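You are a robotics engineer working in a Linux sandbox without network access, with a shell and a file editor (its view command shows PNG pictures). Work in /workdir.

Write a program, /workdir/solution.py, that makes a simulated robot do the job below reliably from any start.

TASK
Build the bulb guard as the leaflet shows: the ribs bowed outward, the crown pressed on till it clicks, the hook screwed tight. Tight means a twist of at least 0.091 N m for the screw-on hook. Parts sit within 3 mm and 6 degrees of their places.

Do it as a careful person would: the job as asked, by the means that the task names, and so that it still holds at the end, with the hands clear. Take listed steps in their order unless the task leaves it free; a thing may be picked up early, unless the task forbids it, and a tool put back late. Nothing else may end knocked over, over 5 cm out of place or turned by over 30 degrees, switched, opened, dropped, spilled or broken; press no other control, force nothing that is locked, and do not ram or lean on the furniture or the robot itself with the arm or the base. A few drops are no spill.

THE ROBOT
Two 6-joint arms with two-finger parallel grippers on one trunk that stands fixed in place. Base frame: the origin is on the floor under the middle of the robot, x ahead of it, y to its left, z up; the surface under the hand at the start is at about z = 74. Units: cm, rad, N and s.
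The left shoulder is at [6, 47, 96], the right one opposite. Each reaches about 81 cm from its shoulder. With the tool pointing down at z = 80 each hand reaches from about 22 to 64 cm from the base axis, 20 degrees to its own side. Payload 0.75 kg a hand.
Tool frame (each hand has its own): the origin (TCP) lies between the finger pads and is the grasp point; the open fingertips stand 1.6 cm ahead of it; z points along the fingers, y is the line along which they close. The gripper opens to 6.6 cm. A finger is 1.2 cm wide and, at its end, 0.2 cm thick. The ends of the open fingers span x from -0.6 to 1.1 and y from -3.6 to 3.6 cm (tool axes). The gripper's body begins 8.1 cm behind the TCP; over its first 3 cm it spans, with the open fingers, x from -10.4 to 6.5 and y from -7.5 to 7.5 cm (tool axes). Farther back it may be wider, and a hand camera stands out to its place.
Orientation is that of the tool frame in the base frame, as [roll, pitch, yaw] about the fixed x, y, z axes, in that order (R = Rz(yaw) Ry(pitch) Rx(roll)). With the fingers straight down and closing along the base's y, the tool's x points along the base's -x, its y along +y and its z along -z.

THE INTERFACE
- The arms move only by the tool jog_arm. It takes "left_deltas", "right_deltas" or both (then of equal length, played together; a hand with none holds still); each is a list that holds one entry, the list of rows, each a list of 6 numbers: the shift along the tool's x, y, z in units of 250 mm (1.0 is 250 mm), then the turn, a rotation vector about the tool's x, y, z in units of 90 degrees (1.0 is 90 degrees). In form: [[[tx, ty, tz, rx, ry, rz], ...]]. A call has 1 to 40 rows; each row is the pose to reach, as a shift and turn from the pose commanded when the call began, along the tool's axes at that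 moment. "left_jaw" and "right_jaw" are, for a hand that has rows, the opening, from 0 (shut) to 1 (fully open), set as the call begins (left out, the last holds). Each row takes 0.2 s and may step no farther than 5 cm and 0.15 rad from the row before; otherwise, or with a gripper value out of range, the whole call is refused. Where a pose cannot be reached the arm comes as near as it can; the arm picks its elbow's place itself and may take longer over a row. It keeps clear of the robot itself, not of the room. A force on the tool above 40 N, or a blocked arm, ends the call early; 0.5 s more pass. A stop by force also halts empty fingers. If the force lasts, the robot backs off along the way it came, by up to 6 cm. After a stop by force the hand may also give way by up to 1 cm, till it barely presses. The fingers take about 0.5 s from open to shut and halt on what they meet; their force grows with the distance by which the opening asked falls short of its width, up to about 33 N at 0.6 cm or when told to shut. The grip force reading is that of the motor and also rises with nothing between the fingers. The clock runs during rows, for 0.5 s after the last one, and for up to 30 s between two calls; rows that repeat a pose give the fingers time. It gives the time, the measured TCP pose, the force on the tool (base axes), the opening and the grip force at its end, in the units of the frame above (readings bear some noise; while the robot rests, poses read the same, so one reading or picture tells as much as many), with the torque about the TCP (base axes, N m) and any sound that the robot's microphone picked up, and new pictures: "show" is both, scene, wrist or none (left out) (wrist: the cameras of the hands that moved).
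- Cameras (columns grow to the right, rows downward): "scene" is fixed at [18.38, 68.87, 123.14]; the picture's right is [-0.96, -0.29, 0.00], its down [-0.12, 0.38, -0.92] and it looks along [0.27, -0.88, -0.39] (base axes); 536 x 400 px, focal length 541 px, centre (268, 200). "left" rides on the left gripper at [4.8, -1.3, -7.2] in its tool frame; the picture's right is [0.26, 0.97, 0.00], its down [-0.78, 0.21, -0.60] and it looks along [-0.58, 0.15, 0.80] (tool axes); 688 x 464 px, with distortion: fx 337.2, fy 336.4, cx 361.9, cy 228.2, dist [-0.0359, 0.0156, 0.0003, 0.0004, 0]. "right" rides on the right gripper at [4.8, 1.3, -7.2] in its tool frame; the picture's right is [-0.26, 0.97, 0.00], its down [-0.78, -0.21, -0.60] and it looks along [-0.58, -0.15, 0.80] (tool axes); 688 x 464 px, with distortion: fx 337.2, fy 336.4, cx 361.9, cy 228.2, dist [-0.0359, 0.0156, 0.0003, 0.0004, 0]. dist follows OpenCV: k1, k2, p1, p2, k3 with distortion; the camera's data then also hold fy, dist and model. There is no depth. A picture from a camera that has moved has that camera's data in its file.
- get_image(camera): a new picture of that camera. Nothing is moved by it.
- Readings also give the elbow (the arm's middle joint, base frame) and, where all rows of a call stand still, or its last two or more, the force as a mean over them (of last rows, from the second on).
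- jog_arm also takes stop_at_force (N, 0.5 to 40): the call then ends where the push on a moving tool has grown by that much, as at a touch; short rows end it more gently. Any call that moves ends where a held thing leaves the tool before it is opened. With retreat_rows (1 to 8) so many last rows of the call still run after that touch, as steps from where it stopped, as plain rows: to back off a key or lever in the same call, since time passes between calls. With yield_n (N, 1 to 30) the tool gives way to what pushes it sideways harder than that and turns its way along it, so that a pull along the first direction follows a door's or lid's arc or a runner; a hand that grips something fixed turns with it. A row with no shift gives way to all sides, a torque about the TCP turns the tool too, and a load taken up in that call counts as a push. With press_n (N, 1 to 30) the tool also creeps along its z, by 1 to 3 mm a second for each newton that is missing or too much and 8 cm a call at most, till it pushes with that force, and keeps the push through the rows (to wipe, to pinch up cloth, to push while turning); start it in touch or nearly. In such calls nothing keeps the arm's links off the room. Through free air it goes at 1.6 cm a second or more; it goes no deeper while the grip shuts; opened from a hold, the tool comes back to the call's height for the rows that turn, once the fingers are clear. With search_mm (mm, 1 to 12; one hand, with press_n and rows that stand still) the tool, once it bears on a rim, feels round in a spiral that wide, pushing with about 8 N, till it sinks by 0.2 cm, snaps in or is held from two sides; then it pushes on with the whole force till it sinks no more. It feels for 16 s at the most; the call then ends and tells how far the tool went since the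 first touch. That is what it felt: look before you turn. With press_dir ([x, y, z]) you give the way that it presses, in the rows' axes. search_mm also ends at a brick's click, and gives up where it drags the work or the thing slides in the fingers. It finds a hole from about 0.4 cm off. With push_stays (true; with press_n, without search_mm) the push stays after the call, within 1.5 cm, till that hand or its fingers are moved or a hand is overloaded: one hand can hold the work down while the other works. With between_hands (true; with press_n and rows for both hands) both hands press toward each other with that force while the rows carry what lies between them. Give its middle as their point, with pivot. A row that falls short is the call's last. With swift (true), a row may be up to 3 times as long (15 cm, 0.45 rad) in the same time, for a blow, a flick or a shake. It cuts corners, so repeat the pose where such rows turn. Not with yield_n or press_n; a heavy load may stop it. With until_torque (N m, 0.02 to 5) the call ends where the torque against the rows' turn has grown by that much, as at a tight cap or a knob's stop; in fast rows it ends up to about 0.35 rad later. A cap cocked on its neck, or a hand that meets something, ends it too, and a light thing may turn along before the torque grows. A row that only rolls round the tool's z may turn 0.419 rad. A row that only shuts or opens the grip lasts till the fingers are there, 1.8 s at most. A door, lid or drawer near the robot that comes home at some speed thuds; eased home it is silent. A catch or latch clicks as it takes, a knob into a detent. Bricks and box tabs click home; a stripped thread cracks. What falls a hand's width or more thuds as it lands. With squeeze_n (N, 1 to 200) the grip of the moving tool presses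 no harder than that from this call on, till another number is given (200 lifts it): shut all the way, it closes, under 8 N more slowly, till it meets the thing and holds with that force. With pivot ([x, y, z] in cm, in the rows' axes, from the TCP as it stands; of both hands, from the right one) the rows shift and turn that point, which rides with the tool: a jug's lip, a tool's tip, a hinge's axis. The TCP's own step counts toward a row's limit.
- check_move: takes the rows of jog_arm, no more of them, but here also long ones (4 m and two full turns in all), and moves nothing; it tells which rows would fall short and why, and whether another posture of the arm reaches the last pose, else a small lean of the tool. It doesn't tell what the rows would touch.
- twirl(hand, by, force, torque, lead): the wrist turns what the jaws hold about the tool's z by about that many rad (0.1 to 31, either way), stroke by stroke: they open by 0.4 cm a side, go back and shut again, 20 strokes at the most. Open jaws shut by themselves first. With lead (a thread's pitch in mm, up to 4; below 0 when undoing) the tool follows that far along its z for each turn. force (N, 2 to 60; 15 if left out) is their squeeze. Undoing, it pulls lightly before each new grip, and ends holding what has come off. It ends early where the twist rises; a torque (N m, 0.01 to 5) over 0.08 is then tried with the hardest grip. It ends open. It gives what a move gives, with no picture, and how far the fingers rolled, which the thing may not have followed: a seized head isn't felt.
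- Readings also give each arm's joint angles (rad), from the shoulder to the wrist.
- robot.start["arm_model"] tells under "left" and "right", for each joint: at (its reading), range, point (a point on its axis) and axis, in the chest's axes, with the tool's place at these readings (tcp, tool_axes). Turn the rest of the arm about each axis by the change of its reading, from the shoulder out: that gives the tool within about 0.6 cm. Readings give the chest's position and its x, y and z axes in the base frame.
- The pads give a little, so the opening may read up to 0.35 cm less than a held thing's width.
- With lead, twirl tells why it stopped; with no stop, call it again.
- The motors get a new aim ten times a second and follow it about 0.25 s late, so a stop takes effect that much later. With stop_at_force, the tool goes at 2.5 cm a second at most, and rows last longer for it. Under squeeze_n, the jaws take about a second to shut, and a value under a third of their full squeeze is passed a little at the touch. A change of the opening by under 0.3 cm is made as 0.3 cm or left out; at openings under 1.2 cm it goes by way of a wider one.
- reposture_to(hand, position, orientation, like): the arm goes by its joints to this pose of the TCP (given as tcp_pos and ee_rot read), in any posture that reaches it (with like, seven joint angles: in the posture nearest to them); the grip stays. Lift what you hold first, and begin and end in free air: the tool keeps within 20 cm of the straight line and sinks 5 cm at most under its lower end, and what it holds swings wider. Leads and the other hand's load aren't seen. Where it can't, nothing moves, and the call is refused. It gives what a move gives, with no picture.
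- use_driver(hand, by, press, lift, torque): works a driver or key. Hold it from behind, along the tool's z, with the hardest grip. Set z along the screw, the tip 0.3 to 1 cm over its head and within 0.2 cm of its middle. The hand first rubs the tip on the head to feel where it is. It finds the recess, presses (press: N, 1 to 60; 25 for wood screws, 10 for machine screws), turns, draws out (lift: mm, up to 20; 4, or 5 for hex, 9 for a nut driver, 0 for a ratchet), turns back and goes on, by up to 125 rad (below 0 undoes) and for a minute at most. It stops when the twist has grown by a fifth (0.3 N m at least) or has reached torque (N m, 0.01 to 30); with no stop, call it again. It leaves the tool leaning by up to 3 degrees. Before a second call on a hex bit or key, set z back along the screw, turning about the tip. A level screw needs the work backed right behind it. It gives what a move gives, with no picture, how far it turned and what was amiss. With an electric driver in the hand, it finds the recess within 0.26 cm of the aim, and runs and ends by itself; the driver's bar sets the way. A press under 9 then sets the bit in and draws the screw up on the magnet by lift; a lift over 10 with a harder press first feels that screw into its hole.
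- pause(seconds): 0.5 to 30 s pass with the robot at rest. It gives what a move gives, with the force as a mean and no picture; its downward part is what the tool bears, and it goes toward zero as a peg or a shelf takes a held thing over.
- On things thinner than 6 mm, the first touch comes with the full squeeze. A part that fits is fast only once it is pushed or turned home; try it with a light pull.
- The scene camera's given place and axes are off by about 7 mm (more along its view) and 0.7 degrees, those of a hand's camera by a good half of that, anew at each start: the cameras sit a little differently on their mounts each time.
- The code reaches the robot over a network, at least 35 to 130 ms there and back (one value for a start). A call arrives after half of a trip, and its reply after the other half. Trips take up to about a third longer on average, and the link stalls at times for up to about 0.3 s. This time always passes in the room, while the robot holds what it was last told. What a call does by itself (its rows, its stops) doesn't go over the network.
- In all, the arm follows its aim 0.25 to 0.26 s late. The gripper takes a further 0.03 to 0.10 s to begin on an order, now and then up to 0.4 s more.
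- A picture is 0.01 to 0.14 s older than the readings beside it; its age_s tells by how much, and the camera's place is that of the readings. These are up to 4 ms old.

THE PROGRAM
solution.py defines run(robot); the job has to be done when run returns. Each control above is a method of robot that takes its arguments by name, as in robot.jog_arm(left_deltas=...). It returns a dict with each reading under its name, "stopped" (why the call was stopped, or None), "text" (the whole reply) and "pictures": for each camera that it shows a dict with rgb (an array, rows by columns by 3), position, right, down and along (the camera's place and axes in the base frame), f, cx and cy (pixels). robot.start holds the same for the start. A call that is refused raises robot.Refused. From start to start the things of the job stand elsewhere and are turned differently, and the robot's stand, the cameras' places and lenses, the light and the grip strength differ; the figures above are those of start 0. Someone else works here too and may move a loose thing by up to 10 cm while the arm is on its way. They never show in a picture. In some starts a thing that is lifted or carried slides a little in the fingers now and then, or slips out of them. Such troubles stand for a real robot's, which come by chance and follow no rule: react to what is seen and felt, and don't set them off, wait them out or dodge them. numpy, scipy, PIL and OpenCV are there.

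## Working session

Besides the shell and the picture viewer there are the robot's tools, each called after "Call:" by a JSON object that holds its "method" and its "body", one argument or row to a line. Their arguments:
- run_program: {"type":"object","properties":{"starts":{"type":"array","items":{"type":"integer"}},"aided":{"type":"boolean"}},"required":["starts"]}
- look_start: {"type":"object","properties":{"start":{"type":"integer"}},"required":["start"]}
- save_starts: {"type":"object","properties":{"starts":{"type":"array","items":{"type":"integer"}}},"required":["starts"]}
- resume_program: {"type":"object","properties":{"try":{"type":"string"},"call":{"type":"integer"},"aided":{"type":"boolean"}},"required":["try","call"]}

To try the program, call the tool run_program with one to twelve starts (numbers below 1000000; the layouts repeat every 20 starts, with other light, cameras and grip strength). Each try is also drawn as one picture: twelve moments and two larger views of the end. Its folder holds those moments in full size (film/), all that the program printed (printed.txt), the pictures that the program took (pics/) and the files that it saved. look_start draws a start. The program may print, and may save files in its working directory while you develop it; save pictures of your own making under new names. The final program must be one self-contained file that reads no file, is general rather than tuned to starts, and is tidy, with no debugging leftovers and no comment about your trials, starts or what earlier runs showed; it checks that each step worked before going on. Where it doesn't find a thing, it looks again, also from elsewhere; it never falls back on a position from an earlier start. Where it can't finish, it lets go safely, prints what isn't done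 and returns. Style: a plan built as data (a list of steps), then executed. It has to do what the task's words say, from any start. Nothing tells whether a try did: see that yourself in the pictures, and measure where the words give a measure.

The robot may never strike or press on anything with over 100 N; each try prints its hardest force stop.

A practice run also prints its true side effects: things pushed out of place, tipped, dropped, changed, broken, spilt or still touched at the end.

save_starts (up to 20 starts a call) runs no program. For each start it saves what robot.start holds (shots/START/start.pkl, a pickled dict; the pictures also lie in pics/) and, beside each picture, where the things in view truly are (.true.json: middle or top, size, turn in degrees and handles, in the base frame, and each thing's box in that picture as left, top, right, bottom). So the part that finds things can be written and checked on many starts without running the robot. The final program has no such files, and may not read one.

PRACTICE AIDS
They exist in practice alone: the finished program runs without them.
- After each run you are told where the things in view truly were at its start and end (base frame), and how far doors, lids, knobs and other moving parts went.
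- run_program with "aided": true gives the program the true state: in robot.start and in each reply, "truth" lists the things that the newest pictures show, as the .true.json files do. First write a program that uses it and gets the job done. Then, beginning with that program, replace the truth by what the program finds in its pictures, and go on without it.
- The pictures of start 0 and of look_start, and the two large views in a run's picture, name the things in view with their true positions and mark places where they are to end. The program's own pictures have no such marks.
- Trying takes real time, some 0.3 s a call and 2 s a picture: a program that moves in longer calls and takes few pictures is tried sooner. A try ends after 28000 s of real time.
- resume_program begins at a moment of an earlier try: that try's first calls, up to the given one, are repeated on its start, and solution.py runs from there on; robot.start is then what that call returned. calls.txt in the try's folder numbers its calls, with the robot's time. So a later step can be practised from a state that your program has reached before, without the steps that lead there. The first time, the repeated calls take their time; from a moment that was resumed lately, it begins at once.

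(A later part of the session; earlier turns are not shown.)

```bash
cd /workdir; cat src/e_cell.py src/h_plan.py
```

```text
# ---------------------------------------------------------------- the robot in its cell

def debug(*a, show=False):  # DEBUG
    text = " ".join(str(np.round(x, 2)) if isinstance(x, (float, np.ndarray)) else str(x) for x in a)  # DEBUG
    open("debug.txt", "a").write(text + "\n")  # DEBUG
    if show: print(text)  # DEBUG

FOUND, ABSENT = 0.6, 0.45  # shares of a thing's outline
NUDGED, TUMBLED = spread(0.6, yaw=6), spread(0.6, 0.6, 6, 6)
SLIDING = np.array([0.15, 0.06, 0.45, 3 * DEG, 4 * DEG, 4 * DEG])
TURNS = {"collar": range(0, 360, 20), "hook": range(0, 360, 30)}
LEAFLET = np.array(list(itertools.product([0], np.arange(-36, 37, 2.0), np.arange(0, 29, 2.0))))
LEAFLET[:, 0] = 18.5 + 0.4 * LEAFLET[:, 2]
STAND = np.vstack([list(itertools.product([12, 15, 18], np.arange(-40, 41, 2.0), [78, 81, 83.5]))]
                  + [circle(11.5, z, 30) + (6, y, 0) for y in (47, -47) for z in range(84, 101, 4)])
HAND_BOXES = np.array([[[-4.0, -7.5, -16], [4.0, 7.5, -8.1]], [[-10.4, -3.5, -16], [6.5, 3.5, -8.1]],
                       [[3.0, -3.3, -10], [6.8, 3.3, -6.5]], [[-4.0, -4.0, -24], [4.0, 4.0, -16]]])
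HAND_CLOUD = np.vstack([list(itertools.product(*np.linspace(low, high, 6).T)) for low, high in HAND_BOXES]
                       + [finger_mesh(FULL_OPENING).cloud[::6]])
LEVERS = np.array([40, 40, 30, 15, 20, 5])
DETOURS = [((0, 0, 0), ())] + sorted(
    (((out * np.cos(a), out * np.sin(a), up), stations) for up in (0, 3, 7, 12, 18) for out in (0, 4, 8, 14)
     for a in np.arange(8 if out else 1) * np.pi / 4 for stations in ((0.5,), (0, 1), (0,), (1,))
     if up or out), key=lambda detour: np.linalg.norm(np.multiply(detour[0], (1.5, 1.5, 1))))


def agreement(seen, names=None):
    """How well these things, by default all but the fingers, were found on the whole."""
    names = set(seen) - set(HANDS) if names is None else set(seen) & set(names)
    shares = np.array([(seen[name][0], np.sqrt(seen[name][1])) for name in names])
    return np.average(shares[:, 0], weights=shares[:, 1]) if names else 0.0


def length(seen, names):
    return sum(seen[name][1] for name in names if name in seen)


class Obstacles:
    def __init__(self, points, floor, load):
        self.points, self.floor, self.load = points, floor, load
        self.tree = cKDTree(points)

    def for_body(self, tool):
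        points = apply(inverse(tool), self.points)[:, None]
        outside = np.maximum(np.maximum(HAND_BOXES[:, 0] - points, points - HAND_BOXES[:, 1]), 0)
        return min(np.sqrt((outside**2).sum(2).min()), apply(tool, HAND_CLOUD[:648])[:, 2].min() - self.floor)

    def for_fingers(self, tool, opening):
        x, y, z = apply(inverse(tool), self.points).T
        back, across = np.clip(TIP[2] - z, 0, 7), np.abs(y) - opening / 2
        outside = [np.maximum(-0.14 - 0.355 * back - x, x - 0.86 - 0.196 * back),
                   np.maximum(0.08 * back - across, across - 0.2 - 0.42 * back), np.maximum(z - TIP[2], -8.1 - z)]
        return np.linalg.norm(np.maximum(outside, 0), axis=0).min()

    def clearance(self, tool, opening):
        load = apply(tool, np.vstack([self.load, TIP]))
        return min(self.for_body(tool), self.for_fingers(tool, opening), self.tree.query(load)[0].min(),
                   load[:, 2].min() - self.floor)


class Cell:
    def __init__(self, robot):
        self.robot, start = robot, robot.start
        self.belief = Belief({hand: Chain(start["arm_model"][hand], start["chest position"]) for hand in HANDS})
        self.read(start)
        self.arms = {hand: Arm(self, hand) for hand in HANDS}
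        self.mounts, self.restlessness, self.pictures, self.heard = {}, {}, [], ""
        for hand in HANDS:
            camera = Picture(start["pictures"][hand], hand + " camera")
            self.mounts[hand] = inverse(self.belief.where(hand)) @ camera.read
            self.belief.put(hand + " camera", hand, self.mounts[hand], spread(0.3, 0.4, 0.4, 0.4))

    def read(self, reply):
        for hand, chain in self.belief.chains.items():
            tool = pose(Rotation.from_euler("xyz", reply[hand + "_ee_rot"]).as_matrix(), reply[hand + "_tcp_pos"])
            self.belief.moved(hand, chain.solve(tool, np.array(reply[hand + "_joint angles"])[JOINTS])[0])
            self.belief.opening[hand] = reply[hand + "_grip_width"]

    def call(self, control, **arguments):
        reply = getattr(self.robot, control)(**arguments)
        self.heard += str(reply.get("heard") or "")
        if "left_tcp_pos" in reply:
            self.read(reply)
        return reply

    def picture(self, camera):
        picture = Picture(self.call("get_image", camera=camera)["pictures"][camera], camera + " camera")
        if camera in HANDS:
            tool = picture.read @ inverse(self.mounts[camera])
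            self.belief.moved(camera, self.belief.chains[camera].solve(tool, self.belief.angles[camera])[0])
        return picture

    def holder(self, name):
        return self.belief.parent[name] if self.belief.parent[name] in HANDS else None

    def look(self, *cameras):
        """Updates the belief from new pictures; returns for each thing in view whether it is as believed."""
        for arm in self.arms.values():
            arm.relax()
        self.pictures = [self.picture(camera) for camera in cameras]
        belief = self.belief
        for name in belief.things():
            belief.loosen(name, self.restlessness.get(name, spread()))
        before = belief.snapshot()
        seen = belief.fit(self.pictures)
        if agreement(seen) < 0.8:
            plain = belief.snapshot()
            belief.restore(before)
            again = belief.fit(self.pictures, rough=[(belief.family("board"), 40)])
            if agreement(again) > agreement(seen):
                seen = again
            else:
                belief.restore(plain)
        astray = [name for name, (share, count) in seen.items() if share < FOUND and count >= 12]
        if astray:
            belief.restore(before)
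            seen.update(belief.fit(self.pictures, without=astray))
        for root in sorted({belief.root(name) for name in astray} - {"board", "holders", *HANDS}):
            if agreement(seen, belief.family(root)) < 0.7:
                seen.update(self.trace(root, seen))
        for name in astray:
            if kind(name) == "rib" and belief.parent[name] == "collar" and seen[name][0] < FOUND:
                seen.update(self.trace(name, seen))
        self.seen = seen  # DEBUG
        return {name: agreement(seen, belief.family(name)) > ABSENT
                for name in belief.things() if length(seen, belief.family(name)) >= 12}

    def guesses(self, name):
        """Where a part may have got to, each with its doubt and the pixels to search; and in which pictures."""
        local, hand = self.belief.local[name], self.holder(name)
        own = [picture for picture in self.pictures if kind(picture.camera) == hand]
        turns = (0, 20, -20, 40, -40) if name in TURNS else (0,)
        if own:
            slid = shift(*-TIP) @ shift(z=0.3) @ local
            return [(shift(*TIP) @ about("y", tip) @ slid @ about("z", turn), SLIDING, 26)
                    for tip in (0, 8, -8, 17, -17, 27, -27) for turn in turns], own
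        if kind(name) == "rib" and not hand and tilt(local) < 20:
            return [(local @ about("y", tip), spread(0.03, 0.03, 2, 2), 4) for tip in (0, 3, -3, 6, -6)], self.pictures
        sigma = TUMBLED if hand or tilt(local) > 5 else NUDGED + 2 * self.restlessness.get(name, spread())
        return [(local @ about("z", turn), scale * sigma, span)
                for turn in turns[:3] for scale, span in ((0.4, 10), (1, 24), (2, 50))], self.pictures

    def trace(self, name, seen):
        """Looks for a part near where it was believed: nudged where it stands, or slid in the fingers."""
        belief = self.belief
        before, family, (guesses, pictures) = belief.snapshot(), belief.family(name), self.guesses(name)
        best = (max(FOUND + 0.1, agreement(seen, family) + 0.1), {}, before)
        local = belief.local[name]  # DEBUG
        for guess, sigma, span in guesses:
            belief.local[name] = guess
            belief.loosen(name, sigma)
            seen = belief.fit(pictures, rough=[(family, span)])
            if agreement(seen, family) > best[0] and length(seen, family) >= 12:
                best = (agreement(seen, family), {other: seen[other] for other in family if other in seen},
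                        belief.snapshot())
            belief.restore(before)
            if best[0] > 0.85:
                break
        belief.restore(best[2])
        debug("trace", name, self.holder(name), bool(best[1]), round(best[0], 2), untwist(inverse(local) @ belief.local[name]) / spread(1, 1, 1, 1), "call", self.n, show=bool(self.holder(name)))  # DEBUG
        return best[1]

    def which(self, name, parent, poses, sigma, least=FOUND, span=None):
        """Which of these poses the newest pictures show a part in, if any; the belief then holds it."""
        belief = self.belief
        before = belief.snapshot()
        best = (least, None, before)
        for number, local in enumerate(poses):
            belief.put(name, parent, local, sigma)
            family = belief.family(name)
            seen = belief.fit(self.pictures, rough=[(family, span)] if span else ())
            share = agreement(seen, family)
            if share > best[0] and length(seen, family) >= belief.unhidden(self.pictures[0], name) / 2:
                best = (share, number, belief.snapshot())
            belief.restore(before)
        belief.restore(best[2])
        return best[1]

    def spot(self, name, propped=False):
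        """Searches the newest picture for a part that stands on the board, flat or also propped up."""
        belief, picture = self.belief, self.pictures[0]
        grid = [np.arange(0.8 - half, half - 0.8, 0.4) for half in BOARD_HALF]
        belief.missing.add(name)
        top = next((part for part in ("crown", "hoop") if part in belief.local and belief.root(part) == name), name)
        raised = shift(z=belief.where(top, name)[2, 3]) if top != name else np.eye(4)
        for score, place in belief.scan(picture, PROBES[top], "board", [raised], *grid):
            poses = [place @ inverse(raised) @ about("z", turn) for turn in TURNS.get(name, [0])]
            for sigma in ([spread(0.5, yaw=15 * (name in TURNS))] + [2 * TUMBLED] * propped) * bool(score > 0.4):
                if self.which(name, "board", poses, sigma, 0.8, 10) is not None:
                    return True
        return False

    def obstacles(self, hand, ignore=()):
        belief = self.belief
        names = [name for name in belief.things() if name != "board" and name not in ignore]
        held = [name for name in names if belief.rides_on(name, hand)]
        points = [apply(belief.where(name), MESHES[kind(name)].cloud) for name in names if name not in held]
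        points += [apply(belief.where("board"), LEAFLET), STAND]
        points += [apply(belief.where(other), HAND_CLOUD) for other in HANDS if other not in (hand, *ignore)]
        load = [apply(belief.where(name, hand), MESHES[kind(name)].cloud[::2]) for name in held]
        return Obstacles(np.vstack(points), belief.where("board")[2, 3], np.vstack(load + [np.zeros((0, 3))]))

    def travel(self, hand, goal, opening=None, pace=2.5):
        """Takes a hand through free air, around whatever stands in the way."""
        arm, room = self.arms[hand], self.obstacles(hand)
        start, end = arm.angles, arm.joints_for(goal, lean=LEAN)
        if end is None:
            raise Trouble(f"the {hand} arm cannot reach {np.round(goal[:3, 3])}")
        width = max(arm.opening, opening or 0)
        tight = np.array([0.85 * room.clearance(arm.tool_at(q), width) for q in (start, end)])
        best = (0.0, None)
        for offset, stations in DETOURS:
            guesses = [start + t * (end - start) for t in stations]
            way = [start] + [arm.joints_for(shift(*offset) @ arm.tool_at(q), q, 4 * LEAN) for q in guesses] + [end]
            if any(q is None for q in way):
                continue
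            share = np.inf
            for q in np.vstack([np.linspace(a, b, int(np.abs(b - a) @ LEVERS) + 2)[1:] for a, b in zip(way, way[1:])]):
                wanted = np.clip((tight + 0.2 * np.abs(q - [start, end]) @ LEVERS).min(), 0.05, 2.5)
                share = min(share, room.clearance(arm.tool_at(q), width) / wanted)
                if share <= best[0]:
                    break
            else:
                best = (share, way[1:])
            if best[0] >= 1:
                break
        if best[0] < 0.5:
            raise Trouble(f"the {hand} hand has no free way to {np.round(goal[:3, 3])}")
        return arm.follow(best[1], pace=pace, opening=opening)
# ---------------------------------------------------------------- the plan

PLAN = [
    ("find the jig board and the parts", Builder.survey),
    ("stand the collar within reach of both hands", Builder.set_collar),
    ("seat the bush in the collar", Builder.set_bush),
    *[(f"stand rib {count} of 6 in a slot, bowed outward", Builder.set_rib, count) for count in range(1, 7)],
    ("lower the hoop over the ribs", Builder.set_hoop),
    ("stand the ribs out against the hoop", Builder.true_ribs),
    ("press the crown on till it clicks", Builder.set_crown),
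    ("start the hook on the crown's stud", Builder.start_hook),
    ("screw the hook tight", Builder.tighten_hook),
    ("take the hands clear", Builder.withdraw),
    ("look the finished guard over", Builder.inspect),
]
TRIES = 6


def carry_out(builder, text, action, *arguments):
    """Does one step of the plan, recovering and trying again where it goes wrong."""
    for attempt in range(TRIES):
        try:
            if attempt:
                builder.recover()
            action(builder, *arguments)
            return True
        except Exception as trouble:  # a refused call or a failed fit must not leave a part in the air either
            print(f"{text}: {trouble}")
            if not isinstance(trouble, Trouble): import traceback, sys; traceback.print_exc(file=sys.stdout)  # DEBUG
    return False


def run(robot):
    builder = Builder(robot)
    for number, step in enumerate(PLAN):
        if not carry_out(builder, *step):
            builder.give_up()
            print("Not done: " + "; ".join(text for text, *_ in PLAN[number:]))
            return
    print("The bulb guard is built.")
```

```bash
cd /workdir; ls runs/065_start231 | head -30; cat runs/065_start231/printed.txt | head -80
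```

```text
calls.txt
debug.txt
film
film.png
l0011.pkl
l0016.pkl
l0020.pkl
l0024.pkl
l0029.pkl
l0033.pkl
l0037.pkl
l0043.pkl
l0048.pkl
l0053.pkl
l0058.pkl
l0061.pkl
l0065.pkl
l0068.pkl
l0072.pkl
l0077.pkl
l0080.pkl
l0085.pkl
l0088.pkl
l0092.pkl
l0095.pkl
l0101.pkl
l0107.pkl
l0112.pkl
l0119.pkl
l0124.pkl
trace rib 4 right True 0.92 [-0.08 -0.17 -0.04 -0.73  0.5   0.66] call 326
felt 0.22 [ 0.04 -0.1   0.09]
felt 1.73 [-0.1  -0.02  0.35]
trace rib 4 right False 0.7 [0. 0. 0. 0. 0. 0.] call 470
stand rib 4 of 6 in a slot, bowed outward: the rib 4 is not where it was let go
found rib 4 board [-6.64 -2.38  0.19] 66.71 view 0
trace rib 5 right True 0.87 [ 0.02 -0.42 -0.02 -2.01  0.01  0.07] call 536
stand rib 6 of 6 in a slot, bowed outward: a fallen rib lies where no hand gets at it
stand rib 6 of 6 in a slot, bowed outward: a fallen rib lies where no hand gets at it
stand rib 6 of 6 in a slot, bowed outward: a fallen rib lies where no hand gets at it
stand rib 6 of 6 in a slot, bowed outward: a fallen rib lies where no hand gets at it
stand rib 6 of 6 in a slot, bowed outward: a fallen rib lies where no hand gets at it
stand rib 6 of 6 in a slot, bowed outward: a fallen rib lies where no hand gets at it
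FAILED stand rib 6 of 6 in a slot, bowed outward
```

```bash
cd /workdir; grep -n "rib 4" runs/065_start231/debug.txt | cut -c1-220; ls runs/065_start231/*.jpg | wc -l; ls runs/065_start231 | sed -n 30,400p | tr '\n' ' '
```

```text
14:sink rib 4 right 0 aim [-0.01 -0.09] landed [-0.06  0.09  1.3 ] seen [-0.07  0.    1.24] tilt [-0.03  0.48 -1.28] mouth 0 call 300
15:sink rib 4 right 1 aim [ 0.   -0.06] landed [-0.01  0.17  0.96] seen [-0.02  0.05  0.98] tilt [ 0.35  0.28 -1.42] mouth 0 call 308
16:sink rib 4 right 2 aim [0. 0.] landed [0.02 0.32 0.29] seen [-0.05  0.17  0.31] tilt [-0.08  0.27 -1.64] mouth 0 call 314
17:sink rib 4 right 3 aim [0. 0.] landed [0.05 0.47 0.31] seen [0.07 0.16 0.32] tilt [ 0.61  0.4  -1.29] mouth 0 call 318
18:trace rib 4 right True 0.92 [-0.08 -0.17 -0.04 -0.73  0.5   0.66] call 326
19:sink rib 4 right 4 aim [-0.02 -0.08] landed [0.03 0.14 0.28] seen [0.01 0.03 0.54] tilt [-0.76  1.03 -1.19] mouth 0 call 326
20:sink rib 4 right 5 aim [0. 0.] landed [0.07 0.25 0.26] seen [0.07 0.08 0.28] tilt [ 0.14 -0.04 -1.18] mouth 0 call 331
21:sink rib 4 right 6 aim [0. 0.] landed [0.04 0.33 0.27] seen [0.08 0.11 0.28] tilt [ 0.59  0.08 -1.67] mouth 0 call 335
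22:sink rib 4 right 7 aim [-0.01 -0.12] landed [0.02 0.08 0.24] seen [0.08 0.05 0.34] tilt [-0.7   0.63 -1.03] mouth 0 call 343
23:sink rib 4 right 8 aim [0. 0.] landed [0.08 0.26 0.27] seen [0.19 0.09 0.28] tilt [ 0.85 -0.08 -1.03] mouth 0 call 347
24:sink rib 4 right 9 aim [0. 0.] landed [0.06 0.29 0.27] seen [0.19 0.11 0.3 ] tilt [ 0.74  0.13 -0.79] mouth 0 call 351
26:sink rib 4 right 8 aim [ 0.03 -0.07] landed [0.09 0.18 1.42] seen [0.07 0.28 1.58] tilt [ 0.2   0.26 -0.19] mouth 0 call 382
27:sink rib 4 right 9 aim [-0.07 -0.11] landed [-0.05  0.06  0.75] seen [-0.03 -0.07  0.76] tilt [ 0.36  0.62 -1.23] mouth 0 call 391
29:sink rib 4 right 10 aim [0. 0.] landed [0.01 0.25 0.03] seen [-0.03  0.1   0.38] tilt [ 0.38  0.42 -0.5 ] mouth 0 call 398
31:sink rib 4 right 11 aim [0. 0.] landed [0.03 0.29 0.07] seen [ 0.03 -0.05  0.43] tilt [1.05 0.16 0.5 ] mouth 0 call 403
32:sink rib 4 right 12 aim [-0.08 -0.17] landed [-0.13 -0.12  1.27] seen [-0.05  0.13  1.9 ] tilt [-0.    0.46  0.39] mouth 0 call 410
34:sink rib 4 right 13 aim [ 0.05 -0.16] landed [-0.07 -0.21  1.5 ] seen [-0.04 -0.16  1.42] tilt [0.15 0.27 0.24] mouth 0 call 420
35:sink rib 4 right 14 aim [-0.04 -0.05] landed [-0.11  0.12  1.41] seen [-0.07  0.18  1.4 ] tilt [ 0.05  0.35 -0.09] mouth 0 call 427
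36:sink rib 4 right 15 aim [-0.01 -0.19] landed [ 0.05 -0.24  1.38] seen [ 0.02 -0.04  1.57] tilt [ 0.23  0.49 -0.39] mouth 0 call 433
40:sink rib 4 right 16 aim [ 0.04 -0.04] landed [-0.06 -0.08 -0.33] seen [ 0.1  -0.14 -0.29] tilt [-1.37  0.05 -0.06] mouth 0 call 466
42:trace rib 4 right False 0.7 [0. 0. 0. 0. 0. 0.] call 470
44:trace rib 4 None False 0.7 [0. 0. 0. 0. 0. 0.] call 474
45:found rib 4 board [-6.64 -2.38  0.19] 66.71 view 0
54:trace rib 4 None True 1.0 [-0.04 -0.42  0.13 -2.96 -0.03  1.04] call 583
124
l0124.pkl l0128.pkl l0131.pkl l0135.pkl l0139.pkl l0143.pkl l0146.pkl l0149.pkl l0155.pkl l0162.pkl l0167.pkl l0174.pkl l0178.pkl l0181.pkl l0184.pkl l0187.pkl l0194.pkl l0197.pkl l0200.pkl l0203.pkl l0212.pkl l0216.pkl l0219.pkl l0224.pkl l0227.pkl l0231.pkl l0234.pkl l0238.pkl l0243.pkl l0250.pkl l0261.pkl l0265.pkl l0270.pkl l0274.pkl l0278.pkl l0284.pkl l0287.pkl l0290.pkl l0293.pkl l0300.pkl l0308.pkl l0314.pkl l0318.pkl l0326.pkl l0331.pkl l0335.pkl l0343.pkl l0347.pkl l0351.pkl l0355.pkl l0364.pkl l0367.pkl l0370.pkl l0375.pkl l0382.pkl l0391.pkl l0398.pkl l0403.pkl l0410.pkl l0413.pkl l0420.pkl l0427.pkl l0433.pkl l0436.pkl l0440.pkl l0445.pkl l0448.pkl l0451.pkl l0457.pkl l0466.pkl l0470.pkl l0474.pkl l0481.pkl l0484.pkl l0487.pkl l0492.pkl l0497.pkl l0500.pkl l0504.pkl l0507.pkl l0510.pkl l0516.pkl l0523.pkl l0529.pkl l0536.pkl l0543.pkl l0546.pkl l0552.pkl l0556.pkl l0560.pkl l0563.pkl l0567.pkl l0571.pkl l0577.pkl l0580.pkl l0583.pkl l0587.pkl l0594.pkl l0598.pkl looks.txt o0011_l.jpg o0016_r.jpg o0020_r.jpg o0024_r.jpg o0029_r.jpg o0033_r.jpg o0037_r.jpg o0043_r.jpg o0048_r.jpg o0053_l.jpg o0058_l.jpg o0061_l.jpg o0065_l.jpg o0068_l.jpg o0072_l.jpg o0077_l.jpg o0080_l.jpg o0085_l.jpg o0088_l.jpg o0092_l.jpg o0095_l.jpg o0101_l.jpg o0107_l.jpg o0112_l.jpg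 o0119_l.jpg o0124_l.jpg o0128_l.jpg o0131_l.jpg o0135_l.jpg o0139_l.jpg o0143_l.jpg o0146_l.jpg o0149_l.jpg o0155_l.jpg o0162_l.jpg o0167_l.jpg o0174_l.jpg o0178_l.jpg o0181_l.jpg o0184_l.jpg o0187_l.jpg o0194_l.jpg o0197_l.jpg o0200_l.jpg o0203_l.jpg o0212_l.jpg o0216_l.jpg o0219_l.jpg o0224_l.jpg o0227_l.jpg o0231_l.jpg o0234_l.jpg o0238_l.jpg o0243_l.jpg o0250_l.jpg o0261_l.jpg o0265_l.jpg o0270_r.jpg o0274_r.jpg o0278_r.jpg o0284_r.jpg o0287_r.jpg o0290_r.jpg o0293_r.jpg o0300_r.jpg o0308_r.jpg o0314_r.jpg o0318_r.jpg o0326_r.jpg o0331_r.jpg o0335_r.jpg o0343_r.jpg o0347_r.jpg o0351_r.jpg o0355_r.jpg o0364_r.jpg o0367_r.jpg o0370_r.jpg o0375_r.jpg o0382_r.jpg o0391_r.jpg o0398_r.jpg o0403_r.jpg o0410_r.jpg o0413_r.jpg o0420_r.jpg o0427_r.jpg o0433_r.jpg o0436_r.jpg o0440_r.jpg o0445_r.jpg o0448_r.jpg o0451_r.jpg o0457_r.jpg o0466_r.jpg o0470_r.jpg o0474_r.jpg o0481_l.jpg o0484_l.jpg o0487_l.jpg o0492_r.jpg o0497_r.jpg o0500_r.jpg o0504_r.jpg o0507_r.jpg o0510_r.jpg o0516_r.jpg o0523_r.jpg o0529_r.jpg o0536_r.jpg o0543_r.jpg o0546_r.jpg o0552_r.jpg o0556_r.jpg o0560_r.jpg o0563_r.jpg o0567_r.jpg o0571_r.jpg o0577_r.jpg o0580_r.jpg o0583_r.jpg o0587_r.jpg o0594_r.jpg o0598_r.jpg pics printed.txt solution.py 
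```

```bash
cd /workdir; cat dev2.py; cat dbg.py; cat build.py; cat ed.py; cat mont.py; cat res.sh
```

```text
import sys,pickle,os,json
from dbg import *
import core
np.set_printoptions(precision=2,suppress=True,linewidth=200)
START=pickle.load(open('/workdir/shots/2/start.pkl','rb'))
def make(base):
  class Dev(base):
    n=0; keep=True; verbose=True
    def call(s,control,**a):
        s.n+=1
        r=base.call(s,control,**a)
        if control=='get_image': s.raw=getattr(s,'raw',[])[-1:]+[(a['camera'],r['pictures'][a['camera']])]
        if r.get('truth'): s.truth=r['truth']
        extra={k:v for k,v in r.items() if not k.startswith(('left_','right_','chest')) and k not in('stopped','text','time','pictures','taken','truth') and 'joints allow' not in k}
        extra={k:v for k,v in extra.items() if not k.startswith('stopped')}
        if extra or r['stopped']: print('   call',s.n,control,str(r['stopped']).replace('; the commanded pose is now the measured one','; c=m')[:200],str(extra)[:300])
        return r
    def picture(s,c):
        p=base.picture(s,c); s.pre=pickle.dumps(s.belief); return p
    def look(s,*c,**k):
        s.raw=[]
        r=base.look(s,*c,**k)
        if s.keep:
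            pickle.dump((s.pre,s.raw,s.restlessness,s.belief),open('l%04d.pkl'%s.n,'wb'))
            for p in s.pictures: cv2.imwrite('o%04d_%s.jpg'%(s.n,p.camera[0]),overlay(s.belief,p,2))
        if s.verbose>1 and min([v[0] for v in s.seen.values() if v[1]>=12]+[1])<0.6: print('look',s.n,c,' '.join('%s:%.0f/%d'%(n.replace(' ',''),v[0]*100,v[1]) for n,v in s.seen.items() if v[0]<0.6 and v[1]>=12))
        open('looks.txt','a').write('%d %s %s\n'%(s.n,c,' '.join('%s:%.0f/%d'%(n.replace(' ',''),v[0]*100,v[1]) for n,v in s.seen.items())))
        return r
    def mark(s,tag):
        s.call('pause',seconds=0.5)
        robot,pics=s.robot,s.pictures; s.robot=None; s.pictures=[]; s.raw=[]
        d=dict(s.__dict__); arms=d.pop('arms'); d['arms']={h:{k:v for k,v in a.__dict__.items() if k!='cell'} for h,a in arms.items()}
        pickle.dump(d,open('mark_%s.pkl'%tag,'wb')); s.robot=robot; s.pictures=pics
        print('M%s@%d'%(tag,s.n),end=' ')
    @classmethod
    def resume(cls,robot,path):
        s=cls.__new__(cls); d=pickle.load(open(path,'rb')); arms=d.pop('arms'); s.__dict__.update(d); s.robot=robot; s.arms={}
        for h,v in arms.items():
            a=Arm.__new__(Arm); a.__dict__.update(v); a.cell=s; s.arms[h]=a
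        s.heard=''; s.__dict__.setdefault('steadier',None)
        for h in HANDS: s.belief.chains[h].__init__(START['arm_model'][h],START['chest position']) if not hasattr(s.belief.chains[h],'roll') else None
        s.read(robot.start); return s
    def true(s,*names):
        s.call('get_image',camera='scene')
        for t in s.truth['things'] if isinstance(s.truth,dict) else s.truth:
            if any(n in t['name'] for n in names): print('  true',t['name'],t['centre'],t['yaw'],t['tilt'],t['foot_top_z'])
  return Dev

def replay(path,base=None):
    """a worker that stands just before a logged look"""
    pre,raw,rest,post=pickle.load(open(path,'rb'))
    base=base or Builder
    w=base.__new__(base); w.belief=pickle.loads(pre); w.restlessness=rest; w.post=post; w.cams=[c for c,_ in raw]
    pics={c:Picture(p,c+' camera') for c,p in raw}; w.picture=lambda c:pics[c]; w.pictures=list(pics.values())
    return w
from core import *
COL={WOOD:(255,0,255),BLOCK:(0,255,255),ORANGE:(0,255,0),GREY:(255,0,0),BLACK:(0,255,255),FINGER:(255,255,0),HOLE:(0,255,255),INK:(0,0,255)}
def overlay(b,pic,z=1,crop=None,without=()):
    im=cv2.resize((255*np.clip(pic.rgb/255.,0,1)**0.8).astype(np.uint8),None,fx=z,fy=z,interpolation=cv2.INTER_CUBIC)
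    for n,o in b.outlines(pic,without).items():
        for p,c in zip(o['pixel'],o['paint']): cv2.circle(im,tuple(np.round(((p+0.5)*z-0.5)*8).astype(int).tolist()),5 if z<2 else 8,COL[c],-1,cv2.LINE_AA,3)
    if crop: x,y,w,h=crop; im=im[int(y*z):int((y+h)*z),int(x*z):int((x+w)*z)]
    return im[...,::-1].copy()
def sup(s): return {k:(round(float(a),2),n) for k,(a,n) in s.items()}
def fmt(m):
    x=untwist(m); return '[%.2f %.2f %.2f | %.1f %.1f %.1f]'%(*x[:3],*(x[3:]/DEG))
import glob
src='\n\n'.join(open(f).read() for f in sorted(glob.glob('/workdir/src/*.py')))
open('/workdir/core.py','w').write(src)
def sub(f,a,b,n=1):
    f='/workdir/src/'+{'a':'a_geometry','b':'b_pictures','c':'c_belief','d':'d_arm','e':'e_cell','f':'f_hands','g':'g_job','h':'h_plan'}.get(f,f)+'.py'
    s=open(f).read(); assert s.count(a)>=1,(f,a); open(f,'w').write(s.replace(a,b) if n==0 else s.replace(a,b,n))
def rep(f,start,end,new):
    f='/workdir/src/'+{'a':'a_geometry','b':'b_pictures','c':'c_belief','d':'d_arm','e':'e_cell','f':'f_hands','g':'g_job','h':'h_plan'}.get(f,f)+'.py'
    s=open(f).read(); a=s.index(start); b=s.index(end,a+1) if end else len(s); open(f,'w').write(s[:a]+new+s[b:])
import sys,cv2,numpy as np
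def mont(files,out,cols=2,scale=1.0):
    ims=[cv2.imread(f) if isinstance(f,str) else f for f in files]
    H=max(i.shape[0] for i in ims);W=max(i.shape[1] for i in ims)
    o=[]
    for f,i in zip(files,ims):
        i=cv2.copyMakeBorder(i,0,H-i.shape[0],0,W-i.shape[1],cv2.BORDER_CONSTANT)
        if scale!=1: i=cv2.resize(i,None,fx=scale,fy=scale,interpolation=cv2.INTER_AREA if scale<1 else cv2.INTER_CUBIC)
        if isinstance(f,str): cv2.putText(i,f.split('/')[-1],(5,15),0,0.5,(0,255,255),1)
        o.append(i)
    while len(o)%cols: o.append(o[0]*0)
    cv2.imwrite(out,np.vstack([np.hstack(o[i:i+cols]) for i in range(0,len(o),cols)]))
if __name__=='__main__':
    mont(sys.argv[4:],sys.argv[1],int(sys.argv[2]),float(sys.argv[3]))
#!/bin/bash
# res.sh run mark until
sed "s/^RESUME=None/RESUME=('$1',$2)/; s/^UNTIL=99/UNTIL=${3:-99}/" my/full.py > solution.py
```

```bash
cd /workdir; sed -n 14,46p runs/065_start231/debug.txt | cut -c1-200; python3 mont.py my/m.jpg 3 0.45 runs/065_start231/o0{314,351,398,436,440,445,448,457,466}_r.jpg
```

```text
sink rib 4 right 0 aim [-0.01 -0.09] landed [-0.06  0.09  1.3 ] seen [-0.07  0.    1.24] tilt [-0.03  0.48 -1.28] mouth 0 call 300
sink rib 4 right 1 aim [ 0.   -0.06] landed [-0.01  0.17  0.96] seen [-0.02  0.05  0.98] tilt [ 0.35  0.28 -1.42] mouth 0 call 308
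sink rib 4 right 2 aim [0. 0.] landed [0.02 0.32 0.29] seen [-0.05  0.17  0.31] tilt [-0.08  0.27 -1.64] mouth 0 call 314
sink rib 4 right 3 aim [0. 0.] landed [0.05 0.47 0.31] seen [0.07 0.16 0.32] tilt [ 0.61  0.4  -1.29] mouth 0 call 318
trace rib 4 right True 0.92 [-0.08 -0.17 -0.04 -0.73  0.5   0.66] call 326
sink rib 4 right 4 aim [-0.02 -0.08] landed [0.03 0.14 0.28] seen [0.01 0.03 0.54] tilt [-0.76  1.03 -1.19] mouth 0 call 326
sink rib 4 right 5 aim [0. 0.] landed [0.07 0.25 0.26] seen [0.07 0.08 0.28] tilt [ 0.14 -0.04 -1.18] mouth 0 call 331
sink rib 4 right 6 aim [0. 0.] landed [0.04 0.33 0.27] seen [0.08 0.11 0.28] tilt [ 0.59  0.08 -1.67] mouth 0 call 335
sink rib 4 right 7 aim [-0.01 -0.12] landed [0.02 0.08 0.24] seen [0.08 0.05 0.34] tilt [-0.7   0.63 -1.03] mouth 0 call 343
sink rib 4 right 8 aim [0. 0.] landed [0.08 0.26 0.27] seen [0.19 0.09 0.28] tilt [ 0.85 -0.08 -1.03] mouth 0 call 347
sink rib 4 right 9 aim [0. 0.] landed [0.06 0.29 0.27] seen [0.19 0.11 0.3 ] tilt [ 0.74  0.13 -0.79] mouth 0 call 351
felt 0.22 [ 0.04 -0.1   0.09]
sink rib 4 right 8 aim [ 0.03 -0.07] landed [0.09 0.18 1.42] seen [0.07 0.28 1.58] tilt [ 0.2   0.26 -0.19] mouth 0 call 382
sink rib 4 right 9 aim [-0.07 -0.11] landed [-0.05  0.06  0.75] seen [-0.03 -0.07  0.76] tilt [ 0.36  0.62 -1.23] mouth 0 call 391
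trace rib 1 None True 0.79 [ 0.    0.03 -0.   -0.72  0.03  4.36] call 398
sink rib 4 right 10 aim [0. 0.] landed [0.01 0.25 0.03] seen [-0.03  0.1   0.38] tilt [ 0.38  0.42 -0.5 ] mouth 0 call 398
trace collar None True 0.87 [-0.62 -0.29  0.    0.   -0.   -0.59] call 403
sink rib 4 right 11 aim [0. 0.] landed [0.03 0.29 0.07] seen [ 0.03 -0.05  0.43] tilt [1.05 0.16 0.5 ] mouth 0 call 403
sink rib 4 right 12 aim [-0.08 -0.17] landed [-0.13 -0.12  1.27] seen [-0.05  0.13  1.9 ] tilt [-0.    0.46  0.39] mouth 0 call 410
coaxed [-0.06  0.15  1.96] moved [-0.01  0.01]
sink rib 4 right 13 aim [ 0.05 -0.16] landed [-0.07 -0.21  1.5 ] seen [-0.04 -0.16  1.42] tilt [0.15 0.27 0.24] mouth 0 call 420
sink rib 4 right 14 aim [-0.04 -0.05] landed [-0.11  0.12  1.41] seen [-0.07  0.18  1.4 ] tilt [ 0.05  0.35 -0.09] mouth 0 call 427
sink rib 4 right 15 aim [-0.01 -0.19] landed [ 0.05 -0.24  1.38] seen [ 0.02 -0.04  1.57] tilt [ 0.23  0.49 -0.39] mouth 0 call 433
coaxed [0.01 0.06 1.37] moved [ 0.01 -0.04]
felt 1.73 [-0.1  -0.02  0.35]
trace hook None False 0.7 [0. 0. 0. 0. 0. 0.] call 448
sink rib 4 right 16 aim [ 0.04 -0.04] landed [-0.06 -0.08 -0.33] seen [ 0.1  -0.14 -0.29] tilt [-1.37  0.05 -0.06] mouth 0 call 466
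trace collar None True 0.96 [-1.3  -0.71  0.    0.    0.   -4.53] call 470
trace rib 4 right False 0.7 [0. 0. 0. 0. 0. 0.] call 470
drawn [-0.91 -1.54  0.  ] [ 1.01  0.76 -0.15] [-0.72 -1.26]
trace rib 4 None False 0.7 [0. 0. 0. 0. 0. 0.] call 474
found rib 4 board [-6.64 -2.38  0.19] 66.71 view 0
sink rib 5 right 0 aim [-0.01 -0.09] landed [0.06 0.14 1.34] seen [0.12 0.18 1.32] tilt [ 0.47 -0.07 -0.18] mouth 0 call 523
```

View /workdir/my/m.jpg

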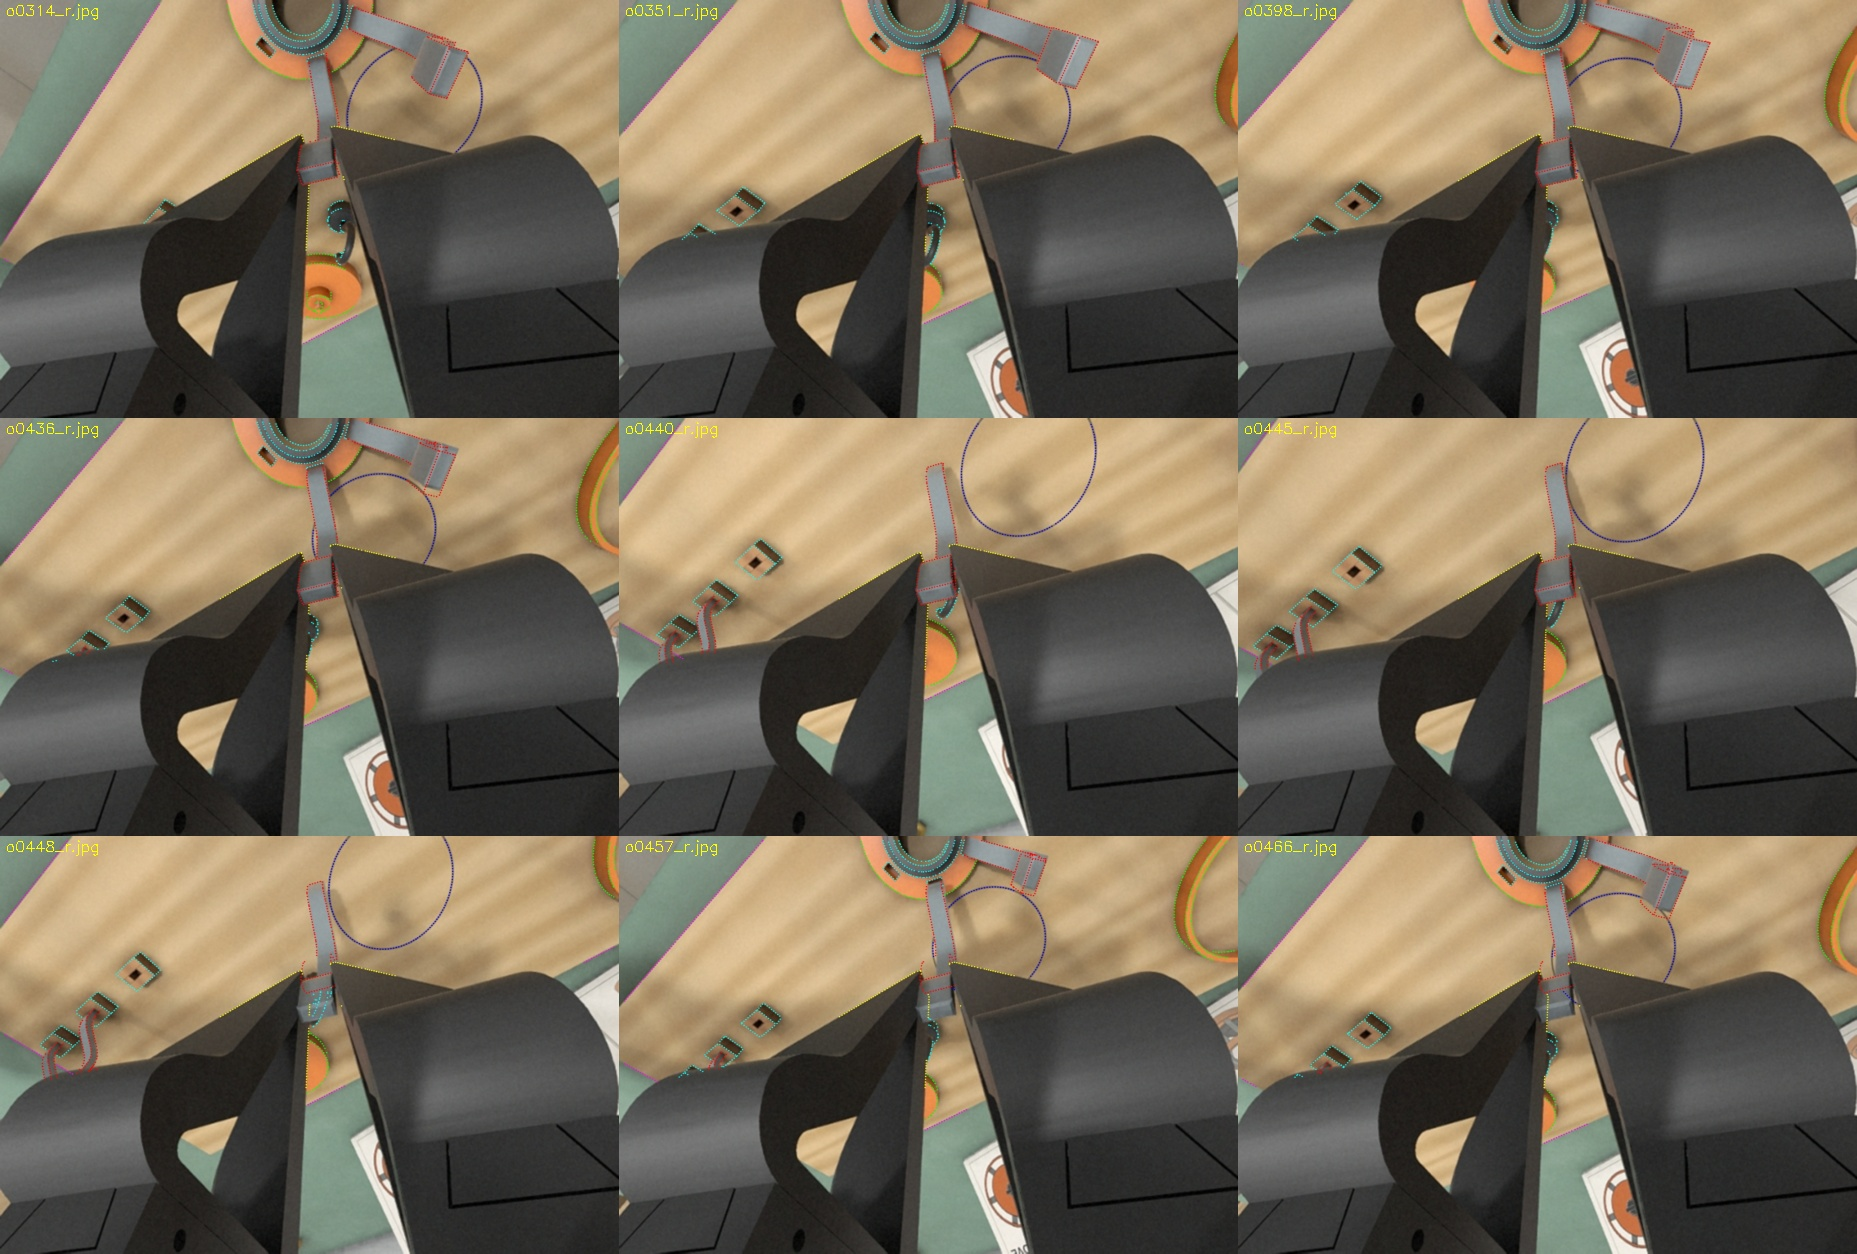

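```bash
cd /workdir; cat src/d_arm.py; grep -n "COLLAR_TOP" src/a_geometry.py src/b_pictures.py src/c_belief.py | head
```

```text
# ---------------------------------------------------------------- moving an arm

# How far each motor's aim has to lead its joint before the joint follows, going up and going down.
LEAD = {1: np.array([3, -1, -1, 2, 8, 3]) * 1e-3, -1: np.array([-3, -36, -13, -2, -7, -3]) * 1e-3}
LEARNING = np.array([0.6, 0.7, 0.4, 0.5, 0.4, 0.5])
STIFFNESS = np.array([43, 265, 227, 10, 37, 10]) * 100.0  # N cm per rad
FULL_OPENING = 6.6
LEAN = 3.0
POSTURES = np.array([[0.8, 0.6, 1.5, turn, 1.3, 0.0] for turn in (1.3, -1.3)])


class Trouble(Exception):
    """A step did not go as planned."""


class Arm:
    """Moves one arm by its joints, leading each of them by its own friction and sag."""

    def __init__(self, cell, hand):
        self.cell, self.belief, self.hand = cell, cell.belief, hand
        self.chain, self.camera = cell.belief.chains[hand], hand + " camera"
        self.lead = {way: lead.copy() for way, lead in LEAD.items()}
        self.aim, self.leading = self.angles.copy(), False

    @property
    def angles(self):
        return self.belief.angles[self.hand]

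    @property
    def opening(self):
        return self.belief.opening[self.hand]

    @property
    def tool(self):
        return self.belief.where(self.hand)

    @property
    def rolled(self):
        return self.angles @ self.chain.roll

    @property
    def sag(self):
        """The lead that leaves each joint in the middle of its friction."""
        return (self.lead[1] + self.lead[-1]) / 2

    @property
    def load(self):
        return next((name for name in self.belief.things() if self.belief.parent[name] == self.hand), None)

    @property
    def point(self):
        """The held part's origin, or else the fingertips, in the tool's frame."""
        return self.belief.local[self.load][:3, 3] if self.load else TIP

    def joints_for(self, goal, near=None, lean=0.0):
        """The encoder angles that put the true tool at the goal, or None where it is out of reach.

        Just beyond reach the tool may lean toward the shoulder by so many degrees.
        """
        offsets, pivot = self.belief.local[self.hand + " joints"], apply(goal, self.point)
        axis = np.cross(apply(goal, self.chain.wrist) - pivot, self.chain.points[1] - pivot)
        for angle in np.arange(0, lean + 0.1, 0.25) * DEG if self.spare(goal) < 1 else [0]:
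            tool = pose(rotation(axis / np.linalg.norm(axis) * angle), pivot) @ shift(*-pivot) @ goal
            for seed in ([self.angles, *POSTURES] if near is None else [near]) * bool(self.spare(tool) > 0.1):
                q, miss = self.chain.solve(tool @ inverse(self.belief.local[self.hand]), seed + offsets)
                if miss < 0.02 and self.room(q - offsets) > 0:
                    return q - offsets
        return None

    def room(self, q):
        """How much reach is left (cm), or the like for the joint that is nearest to its end."""
        points = self.chain.links(q)[2]
        stretch = self.chain.reach - np.linalg.norm(points[4] - points[1])
        ends = np.minimum(q - self.chain.limits[:, 0], self.chain.limits[:, 1] - q)
        return min(np.sign(q[2] - 0.2) * stretch - 0.33, 10 * (ends.min() - 0.06), 10 * (q[4] - 0.15))

    def spare(self, tool):
        """How much farther than this pose the arm reaches."""
        return self.chain.reach - np.linalg.norm(apply(tool, self.chain.wrist) - self.chain.points[1])

    def tool_at(self, q):
        return self.chain.forward(q + self.belief.local[self.hand + " joints"]) @ self.belief.local[self.hand]

    def send(self, aims, opening=None, **options):
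        origin = inverse(self.chain.forward(self.aim))
        rows = [(untwist(origin @ self.chain.forward(q)) / [25, 25, 25, *[np.pi / 2] * 3]).tolist() for q in aims]
        options[self.hand + "_deltas"] = [rows]
        if opening is not None:
            options[self.hand + "_jaw"] = float(np.clip(opening / FULL_OPENING, 0, 1))
        reply = self.cell.call("jog_arm", **options)
        self.aim, self.leading = aims[-1], True
        if reply["stopped"] or "press_n" in options:
            self.aim = self.angles.copy()
        elif "short by" in reply["text"]:
            self.reposture(self.angles)
            raise Trouble(f"the {self.hand} arm fell short of its way")
        return reply

    def follow(self, path, pace=2.0, free=True, least=3e-4, **options):
        """Runs through these joint angles; in free air it also learns each joint's lead."""
        aims, last, middle = [self.aim], self.angles, self.sag
        for q in path:
            way = np.sign(q - last) * (np.abs(q - last) > least)
            lead = np.where(way > 0, self.lead[1], np.where(way < 0, self.lead[-1], middle))
            q = np.where(way != 0, q, last)
            for aim, longest in ((last + 0.85 * lead + 0.15 * middle, 4.0), (q + lead, pace))[len(aims) > 1:]:
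                step = untwist(inverse(self.chain.forward(aims[-1])) @ self.chain.forward(aim))
                count = max(np.linalg.norm(step[:3]) / longest, np.abs(aim - aims[-1]).sum() / 0.14, 1e-6)
                aims += list(np.linspace(aims[-1], aim, int(np.ceil(count)) + 1)[1:])
            last = q
        if np.abs(aims[-1] - aims[-2]).max() > 0.015:
            aims[-1:] = [aims[-2] + t * (aims[-1] - aims[-2]) for t in (0.55, 0.85, 1)]
        for first in range(1, len(aims), 40):
            reply = self.send(aims[first:first + 40], **options)
            if reply["stopped"]:
                raise Trouble(f"the {self.hand} arm was stopped: {reply['stopped']}")
        if free:
            for sign, lead in self.lead.items():
                learnt = np.clip(self.aim - self.angles, LEAD[sign] - 0.035, LEAD[sign] + 0.035)
                lead[way == sign] += LEARNING[way == sign] * (learnt - lead)[way == sign]
        return reply

    def move(self, goal, lean=LEAN, **options):
        """Goes straight to the goal."""
        here, path = self.tool, [self.angles]
        step = untwist(inverse(here) @ goal)
        count = int(max(np.linalg.norm(step[:3]) / 1.5, np.linalg.norm(step[3:]) / 0.15)) + 1
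        for t in np.arange(1, count + 1) / count:
            path.append(self.joints_for(between(here, goal, t), path[-1], lean))
            if path[-1] is None:
                raise Trouble(f"the {self.hand} arm cannot reach {np.round(goal[:3, 3])}")
        return self.follow(path[1:], **options)

    def nudge(self, target, **options):
        """Moves the arm's point a short way to a target, with the three big joints alone if they reach."""
        at = apply(self.tool, self.point)
        _, axes, points = self.chain.links(self.angles + self.belief.local[self.hand + " joints"])
        q = self.angles + np.r_[np.linalg.solve(np.cross(axes, at - points)[:3].T, target - at), 0, 0, 0]
        if self.room(q) < -0.05:
            return self.move(shift(*(target - at)) @ self.tool, **options)
        return self.follow([q], **options)

    def settle(self, target, within=0.1, tries=3):
        for _ in range(tries):
            if np.linalg.norm(target - apply(self.tool, self.point)) > within:
                self.nudge(target, pace=0.5)

    def grip(self, opening, rows=3):
        """Sets the jaws (cm) while the joints rest."""
        rest = self.angles + self.sag
        way = np.linspace(self.aim, rest, int(np.abs(rest - self.aim).sum() / 0.07) + 2)[1:-1]
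        self.send([*way] + [rest] * rows, opening)
        self.leading = False

    def relax(self):
        """Takes the lead off the motors, under which a waiting arm would creep on."""
        if self.leading:
            self.grip(None, rows=1)

    def roll(self, by, step, **options):
        """Turns the hand about its own axis, by so much in each row; says whether it was stopped."""
        aim, roll = self.aim, self.chain.roll
        turns = np.linspace(0, by, min(int(abs(by) / step), 39) + 2)[1:]
        stopped = self.send([aim + turn * roll for turn in turns], **options)["stopped"]
        if stopped:
            self.send([aim + (self.rolled - aim @ roll) * roll] * 2)
        return bool(stopped)

    def inch(self, by):
        """Rolls the hand on a little and waits there; returns the twist against it (N m)."""
        aim = self.aim + by * self.chain.roll
        return -self.tool[:3, 2] @ self.send([(self.aim + aim) / 2] + [aim] * 6)[self.hand + "_wrist_torque"]

    def screw(self, by, force):
        """Rolls the hand under a steady push downward, and then takes the push off."""
        aims = [self.aim + turn * self.chain.roll for turn in np.linspace(0, by, 10 + int(5 * abs(by)))]
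        self.send(aims, press_n=force, press_dir=(-self.tool[2, :3]).tolist())
        self.reposture(self.angles)

    def push(self, force, wiggle=0.0):
        """Pushes down for a moment, each joint led by its own share, so that nothing is pushed aside."""
        _, axes, points = self.chain.links(self.angles + self.belief.local[self.hand + " joints"])
        levers = -np.cross(axes, apply(self.tool, self.point) - points)[:, 2]
        touch = self.angles + self.sag + (self.lead[1] - self.lead[-1]) / 2 * np.clip(levers / 10, -1, 1)
        turns = wiggle * np.array([0, 0, 1, 1, -1, -1, 1, 1, -1, -1, 0, 0])
        self.send([touch + min(row / 4, 1) * force * levers / STIFFNESS + turn * self.chain.roll
                   for row, turn in enumerate(turns)])
        self.grip(None)

    def reposture(self, q):
        """Goes to these angles by an absolute order, which also makes the motors' aim known again."""
        aim = q + self.sag
        goal = self.chain.forward(aim)
        self.cell.call("reposture_to", hand=self.hand, position=goal[:3, 3].tolist(),
                       orientation=Rotation.from_matrix(goal[:3, :3]).as_euler("xyz").tolist(),
                       like=np.insert(aim, 2, 0).tolist())
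        self.aim, self.leading = aim, False


def upright(at, yaw=0.0, lean=0.0, toward=None):
    """A tool pose that points down; its tip is swung by lean toward an azimuth (by default the yaw)."""
    toward = yaw if toward is None else toward
    swing = about("z", toward) @ about("y", -lean) @ about("z", yaw - toward)
    return shift(*at) @ swing @ pose(DOWN)
src/a_geometry.py:179:COLLAR_TOP, SLOT_RADIUS = 1.6, 3.0
src/a_geometry.py:206:SLOT_MARKS = [(apply(about("z", 60 * k), rect(2.735, 3.275, -0.52, 0.52, COLLAR_TOP)), HOLE) for k in range(6)]
```

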